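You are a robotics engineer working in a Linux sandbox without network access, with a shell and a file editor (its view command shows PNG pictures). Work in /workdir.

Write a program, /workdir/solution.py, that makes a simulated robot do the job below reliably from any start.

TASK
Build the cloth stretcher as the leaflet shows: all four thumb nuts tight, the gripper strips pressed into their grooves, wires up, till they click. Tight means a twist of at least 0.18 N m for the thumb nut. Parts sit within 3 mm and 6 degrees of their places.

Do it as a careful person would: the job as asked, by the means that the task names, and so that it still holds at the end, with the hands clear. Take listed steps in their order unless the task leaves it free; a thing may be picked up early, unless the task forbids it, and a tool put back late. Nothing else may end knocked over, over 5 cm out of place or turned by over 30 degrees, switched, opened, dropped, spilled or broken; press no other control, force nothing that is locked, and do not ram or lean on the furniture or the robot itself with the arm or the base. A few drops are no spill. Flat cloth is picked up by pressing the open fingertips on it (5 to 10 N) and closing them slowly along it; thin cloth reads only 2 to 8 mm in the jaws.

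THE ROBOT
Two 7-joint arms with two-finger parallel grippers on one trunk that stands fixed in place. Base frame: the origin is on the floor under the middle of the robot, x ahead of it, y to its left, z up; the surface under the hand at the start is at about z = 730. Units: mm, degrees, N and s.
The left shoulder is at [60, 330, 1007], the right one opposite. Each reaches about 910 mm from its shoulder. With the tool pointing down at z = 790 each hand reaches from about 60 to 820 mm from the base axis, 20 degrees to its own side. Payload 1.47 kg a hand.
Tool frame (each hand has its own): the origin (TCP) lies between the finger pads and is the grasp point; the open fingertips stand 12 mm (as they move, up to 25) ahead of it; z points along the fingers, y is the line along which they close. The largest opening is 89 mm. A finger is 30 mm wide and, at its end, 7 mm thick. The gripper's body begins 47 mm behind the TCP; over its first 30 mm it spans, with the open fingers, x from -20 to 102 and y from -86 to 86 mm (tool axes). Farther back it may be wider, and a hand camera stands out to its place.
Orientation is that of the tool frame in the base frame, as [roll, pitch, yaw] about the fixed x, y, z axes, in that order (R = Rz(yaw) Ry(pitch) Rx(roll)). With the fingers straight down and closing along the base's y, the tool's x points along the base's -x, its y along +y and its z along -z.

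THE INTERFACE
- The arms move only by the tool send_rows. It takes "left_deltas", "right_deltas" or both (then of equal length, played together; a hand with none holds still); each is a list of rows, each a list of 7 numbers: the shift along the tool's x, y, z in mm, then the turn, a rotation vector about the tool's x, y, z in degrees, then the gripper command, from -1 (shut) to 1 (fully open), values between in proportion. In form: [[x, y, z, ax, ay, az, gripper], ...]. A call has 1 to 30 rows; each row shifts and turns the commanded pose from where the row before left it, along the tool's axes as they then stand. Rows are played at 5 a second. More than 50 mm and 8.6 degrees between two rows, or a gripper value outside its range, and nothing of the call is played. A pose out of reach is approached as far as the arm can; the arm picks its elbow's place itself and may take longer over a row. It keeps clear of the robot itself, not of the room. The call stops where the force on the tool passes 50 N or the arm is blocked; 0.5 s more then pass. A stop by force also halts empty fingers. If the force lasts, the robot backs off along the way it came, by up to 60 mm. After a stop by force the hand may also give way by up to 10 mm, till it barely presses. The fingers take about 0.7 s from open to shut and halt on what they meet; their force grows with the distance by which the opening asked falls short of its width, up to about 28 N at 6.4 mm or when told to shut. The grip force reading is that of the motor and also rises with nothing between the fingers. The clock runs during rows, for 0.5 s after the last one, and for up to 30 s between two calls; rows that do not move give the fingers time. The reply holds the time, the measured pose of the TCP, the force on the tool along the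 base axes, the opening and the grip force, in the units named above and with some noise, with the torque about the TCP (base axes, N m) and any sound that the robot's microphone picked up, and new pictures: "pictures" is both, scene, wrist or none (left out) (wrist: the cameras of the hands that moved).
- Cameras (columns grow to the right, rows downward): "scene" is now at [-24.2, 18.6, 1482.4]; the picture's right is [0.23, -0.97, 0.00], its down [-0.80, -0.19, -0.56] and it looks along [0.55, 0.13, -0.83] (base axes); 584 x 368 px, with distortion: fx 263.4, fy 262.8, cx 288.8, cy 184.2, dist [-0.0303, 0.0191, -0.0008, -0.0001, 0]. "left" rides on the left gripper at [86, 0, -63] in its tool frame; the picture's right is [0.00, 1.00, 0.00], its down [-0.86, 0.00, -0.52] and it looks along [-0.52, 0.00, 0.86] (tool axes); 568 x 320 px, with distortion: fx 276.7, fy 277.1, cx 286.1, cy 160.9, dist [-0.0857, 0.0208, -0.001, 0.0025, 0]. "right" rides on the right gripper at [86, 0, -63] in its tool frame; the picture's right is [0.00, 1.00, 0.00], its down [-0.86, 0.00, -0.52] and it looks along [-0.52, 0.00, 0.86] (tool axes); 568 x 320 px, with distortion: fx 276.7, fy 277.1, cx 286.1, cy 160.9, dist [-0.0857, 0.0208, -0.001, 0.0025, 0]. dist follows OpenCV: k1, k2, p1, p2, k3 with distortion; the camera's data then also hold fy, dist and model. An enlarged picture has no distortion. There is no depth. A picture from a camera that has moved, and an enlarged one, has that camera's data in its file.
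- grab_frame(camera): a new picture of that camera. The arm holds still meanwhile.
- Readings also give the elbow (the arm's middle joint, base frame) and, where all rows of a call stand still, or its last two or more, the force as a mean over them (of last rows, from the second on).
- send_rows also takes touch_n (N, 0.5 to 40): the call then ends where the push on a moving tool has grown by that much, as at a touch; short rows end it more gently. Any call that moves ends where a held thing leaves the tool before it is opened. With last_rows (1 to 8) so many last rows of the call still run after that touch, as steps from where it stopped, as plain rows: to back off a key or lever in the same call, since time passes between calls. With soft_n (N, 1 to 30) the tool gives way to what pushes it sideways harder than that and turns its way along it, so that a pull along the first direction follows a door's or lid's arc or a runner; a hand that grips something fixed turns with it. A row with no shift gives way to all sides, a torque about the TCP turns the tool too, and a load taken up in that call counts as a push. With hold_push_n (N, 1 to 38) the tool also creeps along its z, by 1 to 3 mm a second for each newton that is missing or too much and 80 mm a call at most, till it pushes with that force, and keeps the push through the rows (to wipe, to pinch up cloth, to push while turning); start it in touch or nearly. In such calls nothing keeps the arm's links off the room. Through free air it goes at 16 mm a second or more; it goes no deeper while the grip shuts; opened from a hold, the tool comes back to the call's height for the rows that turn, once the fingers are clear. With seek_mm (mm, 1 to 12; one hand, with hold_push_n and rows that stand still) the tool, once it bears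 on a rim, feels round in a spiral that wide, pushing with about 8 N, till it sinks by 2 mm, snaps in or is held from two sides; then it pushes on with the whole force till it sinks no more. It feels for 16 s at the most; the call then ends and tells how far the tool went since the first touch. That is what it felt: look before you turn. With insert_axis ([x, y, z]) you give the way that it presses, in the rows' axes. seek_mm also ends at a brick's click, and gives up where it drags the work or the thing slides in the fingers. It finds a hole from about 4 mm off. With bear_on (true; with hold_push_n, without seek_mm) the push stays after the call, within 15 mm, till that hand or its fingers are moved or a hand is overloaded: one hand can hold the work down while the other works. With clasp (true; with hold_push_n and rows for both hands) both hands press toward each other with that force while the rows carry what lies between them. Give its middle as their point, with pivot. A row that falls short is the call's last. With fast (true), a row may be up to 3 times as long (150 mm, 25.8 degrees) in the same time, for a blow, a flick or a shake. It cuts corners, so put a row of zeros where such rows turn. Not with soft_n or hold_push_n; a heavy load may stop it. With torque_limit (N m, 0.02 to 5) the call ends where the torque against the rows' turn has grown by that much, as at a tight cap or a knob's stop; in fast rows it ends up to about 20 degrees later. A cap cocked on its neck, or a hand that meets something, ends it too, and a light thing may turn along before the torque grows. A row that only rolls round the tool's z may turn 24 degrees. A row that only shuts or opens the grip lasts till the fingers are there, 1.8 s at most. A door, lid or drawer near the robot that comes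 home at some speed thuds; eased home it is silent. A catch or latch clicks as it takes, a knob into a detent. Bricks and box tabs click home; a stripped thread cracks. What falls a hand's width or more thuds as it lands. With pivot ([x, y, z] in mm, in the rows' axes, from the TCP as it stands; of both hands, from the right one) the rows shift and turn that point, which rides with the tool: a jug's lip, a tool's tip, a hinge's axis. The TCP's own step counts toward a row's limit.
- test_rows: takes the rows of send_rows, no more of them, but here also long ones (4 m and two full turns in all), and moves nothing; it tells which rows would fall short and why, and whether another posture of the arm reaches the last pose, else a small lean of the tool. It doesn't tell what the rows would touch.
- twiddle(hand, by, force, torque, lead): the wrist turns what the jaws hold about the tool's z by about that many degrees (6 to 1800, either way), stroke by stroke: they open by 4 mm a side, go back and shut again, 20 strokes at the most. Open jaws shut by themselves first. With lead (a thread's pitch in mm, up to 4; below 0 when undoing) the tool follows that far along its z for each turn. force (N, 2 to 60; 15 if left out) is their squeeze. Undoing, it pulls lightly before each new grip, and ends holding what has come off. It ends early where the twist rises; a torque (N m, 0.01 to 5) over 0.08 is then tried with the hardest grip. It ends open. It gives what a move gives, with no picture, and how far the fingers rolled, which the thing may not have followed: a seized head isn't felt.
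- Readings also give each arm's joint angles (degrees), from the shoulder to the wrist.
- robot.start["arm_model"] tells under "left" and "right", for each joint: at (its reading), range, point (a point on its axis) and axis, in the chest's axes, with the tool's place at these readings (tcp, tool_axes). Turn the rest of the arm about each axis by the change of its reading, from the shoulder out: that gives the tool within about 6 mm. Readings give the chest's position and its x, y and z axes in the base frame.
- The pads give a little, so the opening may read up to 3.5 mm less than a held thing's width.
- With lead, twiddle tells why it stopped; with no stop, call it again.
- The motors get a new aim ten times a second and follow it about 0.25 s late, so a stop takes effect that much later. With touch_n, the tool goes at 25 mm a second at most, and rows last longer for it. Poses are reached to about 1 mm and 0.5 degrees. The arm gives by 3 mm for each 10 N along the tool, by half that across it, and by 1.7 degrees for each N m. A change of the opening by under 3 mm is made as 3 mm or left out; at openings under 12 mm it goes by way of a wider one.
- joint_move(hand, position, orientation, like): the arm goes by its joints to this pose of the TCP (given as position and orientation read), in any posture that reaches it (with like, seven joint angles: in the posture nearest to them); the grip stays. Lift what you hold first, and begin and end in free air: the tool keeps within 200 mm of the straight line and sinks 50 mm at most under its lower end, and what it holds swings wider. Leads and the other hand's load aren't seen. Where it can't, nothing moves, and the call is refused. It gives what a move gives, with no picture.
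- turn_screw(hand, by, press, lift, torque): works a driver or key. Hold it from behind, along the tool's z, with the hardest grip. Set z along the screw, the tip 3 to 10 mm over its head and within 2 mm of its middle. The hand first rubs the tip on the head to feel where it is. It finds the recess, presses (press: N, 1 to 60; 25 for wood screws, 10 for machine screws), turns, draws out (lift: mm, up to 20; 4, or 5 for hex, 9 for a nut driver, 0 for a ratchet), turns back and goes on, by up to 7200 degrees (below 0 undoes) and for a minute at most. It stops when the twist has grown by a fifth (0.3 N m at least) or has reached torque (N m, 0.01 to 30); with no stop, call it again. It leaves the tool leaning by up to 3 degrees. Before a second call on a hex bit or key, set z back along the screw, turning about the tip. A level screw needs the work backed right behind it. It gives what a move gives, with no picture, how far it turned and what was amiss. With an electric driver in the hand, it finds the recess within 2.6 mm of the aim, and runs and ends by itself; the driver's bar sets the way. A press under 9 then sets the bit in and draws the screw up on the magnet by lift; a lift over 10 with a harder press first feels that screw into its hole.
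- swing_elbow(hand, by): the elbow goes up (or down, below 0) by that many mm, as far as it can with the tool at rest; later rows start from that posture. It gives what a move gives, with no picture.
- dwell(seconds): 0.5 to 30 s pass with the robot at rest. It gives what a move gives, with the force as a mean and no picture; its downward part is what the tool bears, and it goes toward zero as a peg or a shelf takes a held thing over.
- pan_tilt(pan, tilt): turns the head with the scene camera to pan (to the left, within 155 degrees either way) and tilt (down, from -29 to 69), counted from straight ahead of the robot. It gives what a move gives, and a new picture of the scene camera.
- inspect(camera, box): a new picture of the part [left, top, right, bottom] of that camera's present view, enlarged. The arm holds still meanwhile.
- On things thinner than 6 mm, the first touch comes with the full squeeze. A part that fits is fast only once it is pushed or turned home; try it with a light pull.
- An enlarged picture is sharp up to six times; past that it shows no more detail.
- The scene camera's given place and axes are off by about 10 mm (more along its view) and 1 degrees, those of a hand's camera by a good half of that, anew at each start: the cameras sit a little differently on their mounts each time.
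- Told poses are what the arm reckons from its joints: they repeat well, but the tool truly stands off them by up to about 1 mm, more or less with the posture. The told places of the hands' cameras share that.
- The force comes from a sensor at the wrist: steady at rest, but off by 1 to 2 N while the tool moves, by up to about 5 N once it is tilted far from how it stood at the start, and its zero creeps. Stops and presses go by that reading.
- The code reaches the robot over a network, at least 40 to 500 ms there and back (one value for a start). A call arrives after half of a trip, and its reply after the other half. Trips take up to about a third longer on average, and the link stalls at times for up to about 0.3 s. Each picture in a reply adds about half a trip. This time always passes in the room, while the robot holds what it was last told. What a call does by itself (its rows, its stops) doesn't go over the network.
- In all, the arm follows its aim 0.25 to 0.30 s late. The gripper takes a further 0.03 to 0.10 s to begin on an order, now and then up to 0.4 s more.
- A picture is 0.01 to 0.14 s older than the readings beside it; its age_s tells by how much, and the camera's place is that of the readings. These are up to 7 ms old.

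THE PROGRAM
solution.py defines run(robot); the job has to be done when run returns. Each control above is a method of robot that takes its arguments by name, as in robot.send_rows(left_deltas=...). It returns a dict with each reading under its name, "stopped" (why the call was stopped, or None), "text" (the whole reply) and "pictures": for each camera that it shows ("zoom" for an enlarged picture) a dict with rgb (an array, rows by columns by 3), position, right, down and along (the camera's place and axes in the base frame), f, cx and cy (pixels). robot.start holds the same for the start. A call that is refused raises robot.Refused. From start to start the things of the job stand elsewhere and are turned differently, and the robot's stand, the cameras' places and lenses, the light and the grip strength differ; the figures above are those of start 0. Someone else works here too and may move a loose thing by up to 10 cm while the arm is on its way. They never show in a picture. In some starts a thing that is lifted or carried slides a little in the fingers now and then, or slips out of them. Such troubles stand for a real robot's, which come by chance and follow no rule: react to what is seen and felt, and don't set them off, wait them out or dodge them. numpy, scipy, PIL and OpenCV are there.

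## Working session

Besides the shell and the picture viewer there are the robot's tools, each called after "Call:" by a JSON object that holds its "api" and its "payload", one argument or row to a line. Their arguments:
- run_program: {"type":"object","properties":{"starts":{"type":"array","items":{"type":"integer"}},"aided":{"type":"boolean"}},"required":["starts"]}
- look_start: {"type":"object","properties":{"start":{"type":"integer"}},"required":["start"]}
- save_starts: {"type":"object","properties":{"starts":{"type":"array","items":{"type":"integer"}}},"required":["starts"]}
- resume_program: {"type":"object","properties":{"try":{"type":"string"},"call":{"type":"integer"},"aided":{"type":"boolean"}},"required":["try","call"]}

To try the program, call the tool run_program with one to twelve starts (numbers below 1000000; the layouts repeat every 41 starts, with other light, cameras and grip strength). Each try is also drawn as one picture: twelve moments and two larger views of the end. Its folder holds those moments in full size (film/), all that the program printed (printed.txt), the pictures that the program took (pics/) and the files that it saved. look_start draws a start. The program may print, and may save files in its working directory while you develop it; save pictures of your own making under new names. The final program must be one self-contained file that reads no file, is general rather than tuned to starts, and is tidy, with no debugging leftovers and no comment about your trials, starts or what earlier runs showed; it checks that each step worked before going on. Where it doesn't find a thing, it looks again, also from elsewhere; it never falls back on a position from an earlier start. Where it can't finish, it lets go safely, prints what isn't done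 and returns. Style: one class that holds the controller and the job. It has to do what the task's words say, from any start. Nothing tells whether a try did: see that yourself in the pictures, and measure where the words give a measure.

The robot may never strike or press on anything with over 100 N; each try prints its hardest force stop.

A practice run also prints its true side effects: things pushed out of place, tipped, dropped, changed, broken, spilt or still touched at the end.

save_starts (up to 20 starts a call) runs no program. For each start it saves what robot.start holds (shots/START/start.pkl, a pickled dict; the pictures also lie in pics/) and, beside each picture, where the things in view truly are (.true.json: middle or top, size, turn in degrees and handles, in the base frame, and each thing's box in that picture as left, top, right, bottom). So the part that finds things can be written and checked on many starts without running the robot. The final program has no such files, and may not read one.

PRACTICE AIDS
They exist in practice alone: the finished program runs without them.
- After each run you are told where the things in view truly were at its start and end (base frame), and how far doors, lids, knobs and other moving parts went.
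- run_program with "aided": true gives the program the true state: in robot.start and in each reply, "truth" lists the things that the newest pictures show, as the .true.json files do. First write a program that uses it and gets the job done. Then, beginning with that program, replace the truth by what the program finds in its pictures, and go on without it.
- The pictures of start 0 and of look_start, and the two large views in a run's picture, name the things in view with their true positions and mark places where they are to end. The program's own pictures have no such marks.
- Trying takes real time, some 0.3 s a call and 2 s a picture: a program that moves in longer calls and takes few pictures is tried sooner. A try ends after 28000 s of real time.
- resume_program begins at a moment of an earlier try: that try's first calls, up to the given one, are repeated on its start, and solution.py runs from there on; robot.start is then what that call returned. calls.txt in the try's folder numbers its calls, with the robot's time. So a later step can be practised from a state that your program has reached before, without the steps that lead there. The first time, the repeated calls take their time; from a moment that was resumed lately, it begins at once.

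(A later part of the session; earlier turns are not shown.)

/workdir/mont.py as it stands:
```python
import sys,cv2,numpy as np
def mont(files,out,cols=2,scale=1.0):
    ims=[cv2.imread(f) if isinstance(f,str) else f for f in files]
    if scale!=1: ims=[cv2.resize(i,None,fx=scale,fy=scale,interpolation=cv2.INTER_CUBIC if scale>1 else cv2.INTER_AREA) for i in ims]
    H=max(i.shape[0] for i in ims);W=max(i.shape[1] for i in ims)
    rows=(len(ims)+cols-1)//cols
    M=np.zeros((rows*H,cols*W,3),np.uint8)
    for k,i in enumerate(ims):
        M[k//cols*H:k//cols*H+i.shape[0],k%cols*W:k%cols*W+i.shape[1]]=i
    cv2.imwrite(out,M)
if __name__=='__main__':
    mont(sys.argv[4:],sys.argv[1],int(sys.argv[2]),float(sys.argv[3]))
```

```bash
cd /workdir && grep -n "TIGHTEN\|tighten\|TROUBLE\|twiddle\|insert\|confirm" runs/038_start90/log.txt | sed -n 1,200p | cut -c1-260 | grep -n "" | sed -n 28,70p; cat ctx.sh; cat devjob.py
```

```text
28:181:423 t643 confirm {share=0.76 count=181} [[-1.38 0.58 6.75] [-1.38 0.68 6.66]]
29:182:423 t643 TIGHTEN
30:184:426 t646 confirm {share=0.87 count=112} [[-1.05 0.28 6.26] [-1.06 0.38 6.18]]
31:185:429 t714  > twiddle {'hand': 'right', 'by': 1200, 'force': 15, 'torque': 0.3, 'lead': 1.0} fingers rolled: 1130.0 | strokes: 7
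32:187:433 t718 confirm {share=0.86 count=132} [[-0.8 0.01 3.19] [-0.8 0.01 3.23]]
33:188:436 t794  > twiddle {'hand': 'right', 'by': 1200, 'force': 15, 'torque': 0.3, 'lead': 1.0} fingers rolled: 1068.0 | strokes: 8 | stopped: the twist at the wrist rose to the torque asked for
34:190:440 t798 confirm {share=0.82 count=134} [[-0.8 0.22 -0.02] [-0.8 0.22 0.04]]
35:202:453 t822 TROUBLE the nut slipped out of the fingers
36:215:491 t883 insert 0 11.62 [[-0.62 0.07 11.57] [-0.62 0.05 11.68]] [[-0.11 0.06] [-0.11 0.05]] [-0.9 -0.4 1. 0.01 -0.04 0. ] aim
37:218:496 t888 insert 1 6.61 [[-0.64 -0.07 6.63] [-0.64 -0.11 6.6 ]] [[-0.15 0.18] [-0.15 0.16]] [-0.8 0.2 0.8 0.01 -0.06 0. ] push
38:221:504 t892 confirm {share=0.86 count=165} [[ 0.08 -0.01 5.98] [ 0.08 -0.06 5.98]]
39:222:504 t892 TIGHTEN
40:224:508 t896 confirm {share=0.85 count=114} [[ 0.45 -0.06 6.15] [ 0.45 -0.12 6.09]]
41:225:511 t965  > twiddle {'hand': 'right', 'by': 1200, 'force': 15, 'torque': 0.3, 'lead': 1.0} fingers rolled: 1130.0 | strokes: 7
42:227:516 t970 confirm {share=0.86 count=110} [[0.43 0.21 2.89] [0.43 0.21 2.82]]
43:228:519 t1046  > twiddle {'hand': 'right', 'by': 1200, 'force': 15, 'torque': 0.3, 'lead': 1.0} fingers rolled: 1042.0 | strokes: 8 | stopped: the twist at the wrist rose to the torque asked for
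44:230:524 t1050 confirm {share=0.85 count=106} [[ 0.46 0.17 -0.11] [ 0.46 0.17 -0.15]]
45:240:541 t1082 insert 0 12.99 [[ 0.23 -0.3 13. ] [ 0.22 -0.25 12.98]] [[ 0.68 -0.25] [ 0.68 -0.19]] [ 0.2 -0.1 1.1 0.02 0.03 0. ] aim
46:243:545 t1087 insert 1 13.47 [[ 0.23 -0.59 13.44] [ 0.23 -0.67 13.49]] [[ 0.92 -0.07] [ 0.92 0.01]] [-0.1 -0.2 0.8 0. 0.01 -0.01] push
47:245:548 t1091  > send_rows {'hold_push_n': 8, 'seek_mm': 3, 'insert_axis': [0.0923705874465616, 0.006951413303135902, 0.9957004330760664]} the right tool went since the first touch: [0.9, 0.2, -11.3] | stopped in row 5 (right hand): it sank and bears again, or
48:246:548 t1091 insert 2 2.26 [[ 0.26 -3.01 2.28] [ 0.26 -2.76 2.24]] [[ 1.14 -0.13] [ 1.14 -0.02]] [ 0.2 0.4 1.5 0.04 0. -0.01] feel
49:249:554 t1096 confirm {share=0.69 count=181} [[-0.13 -1.62 -0.21] [-0.13 -1.26 -0.08]]
50:250:554 t1096 TIGHTEN
51:252:557 t1100 confirm {share=0.75 count=104} [[ 0.74 -0.43 -1.36] [ 0.73 0.12 -1.49]]
52:253:560 t1167  > twiddle {'hand': 'right', 'by': 1200, 'force': 15, 'torque': 0.3, 'lead': 1.0} fingers rolled: 1150.0 | strokes: 7
53:255:564 t1172 confirm {share=0.87 count=91} [[ 0.8 0.48 -2.52] [ 0.8 0.5 -2.42]]
54:256:567 t1240  > twiddle {'hand': 'right', 'by': 1200, 'force': 15, 'torque': 0.3, 'lead': 1.0} fingers rolled: 1140.0 | strokes: 7
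55:258:571 t1246 confirm {share=0.76 count=102} [[ 1.22 -0.51 -1.58] [ 1.21 -0.65 -1.98]]
56:259:574 t1312  > twiddle {'hand': 'right', 'by': 1200, 'force': 15, 'torque': 0.3, 'lead': 1.0} fingers rolled: 1140.0 | strokes: 7
57:261:578 t1318 confirm {share=0.77 count=94} [[ 1.2 0.14 -1.52] [ 1.2 0.05 -1.63]]
58:262:581 t1386  > twiddle {'hand': 'right', 'by': 1200, 'force': 15, 'torque': 0.3, 'lead': 1.0} fingers rolled: 1140.0 | strokes: 7
59:264:585 t1391 confirm {share=0.76 count=103} [[ 1.59 -0.77 -0.47] [ 1.59 -0.91 -0.59]]
60:265:588 t1459  > twiddle {'hand': 'right', 'by': 1200, 'force': 15, 'torque': 0.3, 'lead': 1.0} fingers rolled: 1140.0 | strokes: 7
61:267:592 t1464 confirm {share=0.78 count=99} [[ 1.21 0.04 -2. ] [ 1.21 -0.04 -2.12]]
62:268:595 t1532  > twiddle {'hand': 'right', 'by': 1200, 'force': 15, 'torque': 0.3, 'lead': 1.0} fingers rolled: 1140.0 | strokes: 7
63:270:599 t1537 confirm {share=0.92 count=89} [[-0.16 -0.6 -2.86] [-0.17 -0.68 -2.86]]
64:271:602 t1605  > twiddle {'hand': 'right', 'by': 1200, 'force': 15, 'torque': 0.3, 'lead': 1.0} fingers rolled: 1140.0 | strokes: 7
65:272:603 t1606 TROUBLE the nut does not get tight
66:275:618 t1616 TIGHTEN
67:277:621 t1627 confirm {share=0.70 count=161} [[ 1. -2.05 -0.15] [ 1. -1.99 -0.13]]
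68:278:624 t1696  > twiddle {'hand': 'left', 'by': 1200, 'force': 15, 'torque': 0.3, 'lead': 1.0} fingers rolled: 1170.0 | strokes: 7
69:280:628 t1701 confirm {share=0.73 count=138} [[ 0.76 -1.34 -0.31] [ 0.76 -1.22 -0.49]]
70:281:631 t1769  > twiddle {'hand': 'left', 'by': 1200, 'force': 15, 'torque': 0.3, 'lead': 1.0} fingers rolled: 1170.0 | strokes: 7
#!/bin/bash
# ctx.sh RUN_startS from to
awk -v a=$2 -v b=$3 '$1>=a && $1<=b' runs/$1/log.txt | sed 's/the commanded pose now lies.*//; s/stopped in row/row/; s/the force on the tool changed by as much as was asked/TOUCH/' | cut -c1-${4:-260}
echo -- joints; awk -v a=$2 -v b=$3 '$1>=a && $1<=b' runs/$1/joints.txt | sed 's/  */ /g' | cut -c1-170
"""Development wrapper: logs, overlays and checkpoints."""
import glob,sys,os,time,pickle,re,traceback
sys.path.insert(0,'/workdir')
import core
from core import *
np.set_printoptions(precision=2,suppress=True,linewidth=190)
def p6(M): return np.r_[M[:3,3],rotation_of(M)]
def fmt(x):
    if isinstance(x,(float,np.floating)): return '%.2f'%x
    if isinstance(x,np.ndarray) and x.shape==(4,4): return str(p6(x))
    if isinstance(x,Record): return '{'+' '.join(f'{k}={fmt(v)}' for k,v in vars(x).items() if k in('share','count','kind','hand','cost','opening','pose','tint','grasp','tool'))+'}'
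    if isinstance(x,(list,tuple)): return '('+' '.join(fmt(v) for v in x)+')'
    return re.sub(r'\s+',' ',str(x))
class Dev(StretcherJob):
    def __init__(s,robot):
        super().__init__(robot);s.n=0;s.t0=time.time();s.pics=0
    def note(s,*a):
        with open('log.txt','a') as f: f.write(f"{s.n} t{s.reading['time_s']:.0f} "+' '.join(fmt(x) for x in a)+'\n')
    def call(s,c,**a):
        s.n+=1;r=super().call(c,**a)
        t=r.get('text','')
        extra=[l for l in t.split('\n') if not re.match(r'(time_s|left_|right_|chest|head pan|picture|left joints|right joints|$)',l)]
        if c not in('grab_frame','inspect','pan_tilt') and (extra or r.get('stopped')):
            s.note('  >',c,{k:v for k,v in a.items() if 'deltas' not in k and k!='orientation'},' | '.join(extra)[:400])
        return r
    def overlay(s,tag,views,parts):
        os.makedirs('ov',exist_ok=True)
        for k,v in enumerate(views):
            im=np.ascontiguousarray(v.picture['rgb'][...,::-1])
            for p in parts:
                P,_,cam=s.visible(v,p,s.bystanders(parts))
                for u in project(v.picture,apply(inverse(cam),P)): cv2.circle(im,tuple(int(a) for a in u*16),14,(0,0,255) if p.carrier in HANDS else(0,255,0),-1,cv2.LINE_AA,4)
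            cv2.putText(im,f'{s.n} {tag}',(3,14),0,.5,(0,255,255),1);cv2.imwrite(f'ov/{s.n:04d}_{tag}_{k}.jpg',im,[cv2.IMWRITE_JPEG_QUALITY,92])
    def keep(s,tag,views):
        os.makedirs('st',exist_ok=True)
        V=[Record(**{k:({} if k=='cache' else x) for k,x in vars(v).items()}) for v in views]
        st={k:v for k,v in vars(s).items() if k not in('robot','lastviews','lastsnap')};st['reading']={k:v for k,v in s.reading.items() if k not in('pictures','truth')}
        pickle.dump((st,V,s.robot.start if tag=='stock' else None),open(f'st/{s.n:04d}_{tag}.pkl','wb'))
    def restore(s,f):
        st=pickle.load(open(f,'rb'))[0];st['reading'].update({k:v for k,v in s.robot.start.items() if k!='pictures'});vars(s).update(st)
        s.robot.start['pictures']=pickle.load(open(sorted(glob.glob('/workdir/runs/*_start%s/st/*stock.pkl'%re.search(r'_start(\d+)',f)[1]))[0],'rb'))[2]['pictures']
        for p in s.parts+[s.mat]: p.shape=SHAPES[p.kind]
        for x in s.fixtures:
            if x.boxes.shape==LEAFLET.shape and np.allclose(x.boxes,LEAFLET): x.boxes=LEAFLET
    def take_stock(s,wide,views):
        s.keep('stock',[wide]+views);t=time.process_time();super().take_stock(wide,views)
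        s.note('stock',time.process_time()-t,*[f"{p.kind[:2]}{np.round(apply(p.pose,p.shape.middle)[:2]).astype(int)}{p.score:.2f}{'e'*p.examined}" for p in s.loose()],len(s.fixtures));s.overlay('stock',views,s.loose())
    def pin_down(s,views,rough):
        s.rough=rough;p=super().pin_down(views,rough);s.note('identify',p,p.fit,'tilt',angle_between(p.pose[:3,2],UP));s.overlay('id',views,[p])
        s.keep('id',views)
        return p
    def take(s,part,plan):
        s.note('take',part.kind,plan.hand,plan.grasp,plan.opening,float(plan.cost),p6(plan.askew)[3:].round());super().take(part,plan);s.note('taken w',s.width(plan.hand))
    def feel(s,hand,view):
        p=s.held[hand];b=p.pose;s.keep('feel',[view]);super().feel(hand,view);s.note('feel',s.fit([view],[p],[],(.5,))[0],'moved',np.r_[(p.pose-b)[:3,3],rotation_of(p.pose@inverse(b))]);s.overlay('feel',[view],[p])
    def locate_base(s,views,frames,without=None):
        b=s.base.pose;s.keep('base',views);s.lastviews=views
        try: super().locate_base(views,frames,without)
        except Trouble:
            s.overlay('basefail',views,s.built());raise
    def sight(s,hand,part,place):
        b,p=s.base.pose,part.pose;r=super().sight(hand,part,place);V=s.lastviews;del s.lastviews
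        s.note('sight',r,'part',np.r_[(part.pose-p)[:3,3],rotation_of(part.pose@inverse(p))],'base',p6(inverse(b)@s.base.pose)[[0,1,5]],'ends',s.ends(part,place),'tilt',*[rotation_of(c.pose@inverse(c.place))[0] for c in s.built() if c.kind=='cheek'],'sh',*[f'{r.share:.2f}' for r in s.fit(V,s.built(),[],(.7,))])
        s.overlay('sight',V,s.built()+[p for p in s.held.values() if p]);return r
    def follow(s,hand,rows,stopped,in_air):
        t=s.aim[hand]
        for r in rows: t=t@shift(*r[:3])@turn(*r[3:6])
        if not stopped:
            with open('res.txt','a') as f: f.write(' '.join('%.2f'%x for x in np.r_[s.n,bool(in_air),(s.tool(hand)-t)[:3,3],rotation_of(s.tool(hand)@inverse(t)),s.load(hand)])+'\n')
        super().follow(hand,rows,stopped,in_air)
    def travel(s,hand,goal,optional=False):
        try: super().travel(hand,goal,optional)
        except Trouble:
            s.failed=hand,goal;s.keep('travel',[]);raise
        with open('joints.txt','a') as f: f.write(f"{s.n} {hand} {np.array(s.reading[hand+'_joint angles'])} {s.reading[hand+'_elbow'][2]} {s.polar(hand,goal)} {norm(s.elbow(hand,None)-s.elbow(hand,s.tool(hand))):.0f} {np.array(s.wrist_bend(hand,goal))}\n")
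    def unwind(s,hand):
        s.note('UNWIND',hand,s.reading[hand+'_joint angles']);super().unwind(hand)
    def watch(s,hand,part,place):
        super().watch(hand,part,place);s.note('watch',s.polar(OTHER[hand],s.tool(OTHER[hand])))
    def put_down(s,hand,pose):
        s.note('put_down',hand,pose);super().put_down(hand,pose)
    def tighten(s,p):
        s.keep('tighten',[]);s.note('TIGHTEN');super().tighten(p)
    def press(s,p):
        s.keep('press',[]);s.note('PRESS');super().press(p)
    def slide_base(s,g):
        s.keep('slide',[]);s.note('SLIDE',(g-s.base.pose)[:2,3]);super().slide_base(g);s.note('slid',s.base.pose)
    def make_room(s):
        s.keep('room',[]);t=time.process_time();super().make_room();s.note('room cpu',time.process_time()-t)
    def move_aside(s,p,good):
        s.keep('aside',[]);s.note('ASIDE',p.kind);r=super().move_aside(p,good);s.note('aside',r);return r
    def way_down(s,*a):
        t=time.process_time();r=super().way_down(*a);s.note('way_down cpu',time.process_time()-t);return r
    def drag(s,p):
        s.note('DRAG',p.kind);return super().drag(p)
    def sweep(s):
        if s.unseen(): s.note('SWEEP',s.unseen())
        super().sweep()
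    def find_parts(s,views,kinds,middle,span,*a):
        hand=views and views[0].camera!='scene'
        if hand: s.args=kinds,middle,span;s.keep('sweep',views)
        n=len(s.parts);t=time.process_time();super().find_parts(views,kinds,middle,span,*a)
        if hand: s.note('swept',middle,time.process_time()-t,*[(p,p.score) for p in s.parts[n:]])
    def close_on(s,hand,goal,width,kind):
        try: super().close_on(hand,goal,width,kind)
        except Trouble: s.note('closed to',s.lastw);raise
    def set_jaws(s,hand,width):
        r=super().set_jaws(hand,width)
        if width==0: s.lastw=s.width(hand)
        return r
    def snap(s,*a,**k):
        v=super().snap(*a,**k);s.lastsnap=v;return v
    def seize(s,part,plan):
        try: super().seize(part,plan)
        except Trouble: s.overlay('seize',[s.lastsnap],[part]);raise
    def roll_over(s,p,good):
        s.note('ROLL');return super().roll_over(p,good)
    def add(s,kind):
        s.keep('add',[]);s.note('ADD',kind,'cpu',time.process_time(),'real',time.time()-s.t0);super().add(kind)
```

```bash
cd /workdir && ./ctx.sh 038_start90 524 560 300; ls runs/038_start90/ov | awk -F_ '$1>=520 && $1<=560'
```

```text
524 t1050 sight {share=0.85 count=106} part [ 0.32 0.38 -0.13 0.14 0.18 -0. ] base [1.05 0.04 0.15] ends [[ 0.46 0.17 -0.11] [ 0.46 0.17 -0.15]] tilt 0.00 0.00 sh 0.75 0.77 0.56 0.84 0.88 0.97 0.91 0.75 0.00 0.85
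524 t1050 confirm {share=0.85 count=106} [[ 0.46 0.17 -0.11] [ 0.46 0.17 -0.15]]
524 t1050 room cpu 0.39
524 t1050 ADD nut cpu 117.34 real 1139.07
528 t1059 identify {kind=nut pose=[ 526.99 -488.2   729.49   -0.     -0.      0.38] tint=0.99} {share=0.88 count=150} tilt 0.00
528 t1059 take nut right {tool=[   0.     -0.     27.25  126.85 -127.71   -0.  ] cost=0.00} 40.00 0.61 [0. 0. 0.]
530 t1063 seize {share=0.72 count=88} 0.98
535 t1070 feel {share=0.65 count=97} moved [ 0.29 -0.07 0.24 -0.01 -0.02 -0. ]
535 t1070 taken w 25.20
538 t1075 sight {share=0.73 count=135} part [ 2.99 -0.27 -1.72 -0.13 3.49 0.22] base [-0.61 -0.14 -0.14] ends [[ 0.61 -3.34 26.35] [ 0.61 -3.42 26.33]] tilt 0.00 0.00 sh 0.79 0.86 0.88 0.88 0.87 1.00 0.90 0.86 0.00 0.00
541 t1082  > send_rows {'touch_n': 4} row 7 (right hand): TOUCH; 
541 t1082 insert 0 12.99 [[ 0.23 -0.3 13. ] [ 0.22 -0.25 12.98]] [[ 0.68 -0.25] [ 0.68 -0.19]] [ 0.2 -0.1 1.1 0.02 0.03 0. ] aim
543 t1082 sight {share=0.69 count=137} part [ 0.31 -0.11 -0.23 -0.14 1.86 -0.21] base [-0.08 -0.02 -0.03] ends [[ 0.44 -0.86 13.38] [ 0.43 -0.7 13.29]] tilt 0.00 0.00 sh 0.91 0.92 0.91 0.86 0.91 1.00 0.92 0.91 0.00 0.00
545 t1087  > send_rows {'touch_n': 7} row 5 (right hand): TOUCH; 
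545 t1087 insert 1 13.47 [[ 0.23 -0.59 13.44] [ 0.23 -0.67 13.49]] [[ 0.92 -0.07] [ 0.92 0.01]] [-0.1 -0.2 0.8 0. 0.01 -0.01] push
547 t1087 sight {share=0.63 count=138} part [ 0.72 -0.03 -0.66 -0.12 1.75 -0.21] base [ 0.24 -0.11 0. ] ends [[ 0.46 -1.39 13.93] [ 0.46 -1.37 13.93]] tilt 0.00 0.00 sh 0.91 0.91 0.96 0.84 0.92 1.00 0.90 0.92 0.00 0.00
548 t1091  > send_rows {'hold_push_n': 8, 'seek_mm': 3, 'insert_axis': [0.0923705874465616, 0.006951413303135902, 0.9957004330760664]} the right tool went since the first touch: [0.9, 0.2, -11.3] | row 5 (right hand): it sank and bears again, or is held from two sides; the commanded pose is now the 
548 t1091 insert 2 2.26 [[ 0.26 -3.01 2.28] [ 0.26 -2.76 2.24]] [[ 1.14 -0.13] [ 1.14 -0.02]] [ 0.2 0.4 1.5 0.04 0. -0.01] feel
550 t1091 sight {share=0.74 count=138} part [-0.49 0.08 0.78 0.23 -0.32 0.05] base [-0.32 -0.04 -0.12] ends [[ 0.33 -2.7 1.47] [ 0.32 -2.42 1.52]] tilt 0.00 0.00 sh 0.92 0.82 0.91 0.89 0.93 1.00 0.86 0.00 0.00 0.00
554 t1096 sight {share=0.69 count=181} part [-0.5 -1.1 -1.64 0.77 -0.54 0.17] base [0.43 0.19 0.07] ends [[-0.13 -1.62 -0.21] [-0.13 -1.26 -0.08]] tilt 0.00 0.00 sh 0.81 0.87 0.91 0.87 0.92 0.98 0.89 0.90 0.87 0.74 0.68
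554 t1096 confirm {share=0.69 count=181} [[-0.13 -1.62 -0.21] [-0.13 -1.26 -0.08]]
554 t1096 TIGHTEN
557 t1100 sight {share=0.75 count=104} part [-1.52 -0.25 -1.28 -0.68 -0.12 0.43] base [-0.14 -0. -0.04] ends [[ 0.74 -0.43 -1.36] [ 0.73 0.12 -1.49]] tilt 0.00 0.00 sh 0.98 0.91 0.96 0.81 0.94 0.00 0.97 0.86 0.00 0.00 0.75
557 t1100 confirm {share=0.75 count=104} [[ 0.74 -0.43 -1.36] [ 0.73 0.12 -1.49]]
560 t1167  > twiddle {'hand': 'right', 'by': 1200, 'force': 15, 'torque': 0.3, 'lead': 1.0} fingers rolled: 1150.0 | strokes: 7
-- joints
525 right [ -28.2 14.8 -5.8 124.7 44.8 50. -122.3] 1277.0 [481.93 -22.46 835.47 30.65 -6.52 78.51] 25 [0.54 0.52]
527 right [ -3.6 27.5 -10.8 101.8 -0.8 63.2 -66.5] 1242.9 [517.62 -15.12 832.22 -5.74 11.98 68.58] 17 [ 0.89 -0.09]
529 right [ 14.4 20.9 -34.2 122. 18. 41.9 58.3] 1265.0 [492.93 -18.71 811.75 0. 0. -71.29] 55 [ 0.64 -0. ]
536 right [42.8 32.9 0.1 85. 0. 62.1 0. ] 1223.8 [618.54 42.95 885.78 0.07 -0.21 0.05] 1 [0.88 0. ]
555 right [ 32. 33.9 14.5 84.5 -9. 62.8 -69.8] 1222.0 [618.66 43. 885.81 0. 0. 75. ] 26 [ 0.88 -0. ]
0524_sight_0.jpg
0524_sight_1.jpg
0524_sight_2.jpg
0528_id_0.jpg
0528_id_1.jpg
0535_feel_0.jpg
0538_sight_0.jpg
0538_sight_1.jpg
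0543_sight_0.jpg
0543_sight_1.jpg
0547_sight_0.jpg
0547_sight_1.jpg
0550_sight_0.jpg
0550_sight_1.jpg
0554_sight_0.jpg
0554_sight_1.jpg
0557_sight_0.jpg
0557_sight_1.jpg
```

```bash
cd /workdir && R=runs/038_start90/ov && python mont.py /tmp/a.png 3 1 $R/0528_id_0.jpg $R/0528_id_1.jpg $R/0535_feel_0.jpg $R/0538_sight_0.jpg $R/0538_sight_1.jpg $R/0547_sight_0.jpg $R/0550_sight_0.jpg $R/0554_sight_0.jpg $R/0557_sight_0.jpg; ls runs/038_start90/pics | sed -n 1,5p; python - <<E
from PIL import Image
print(Image.open('/tmp/a.png').size)
E
```

```text
000_left.json
000_left.png
000_right.json
000_right.png
000_scene.json
(1752, 1116)
```

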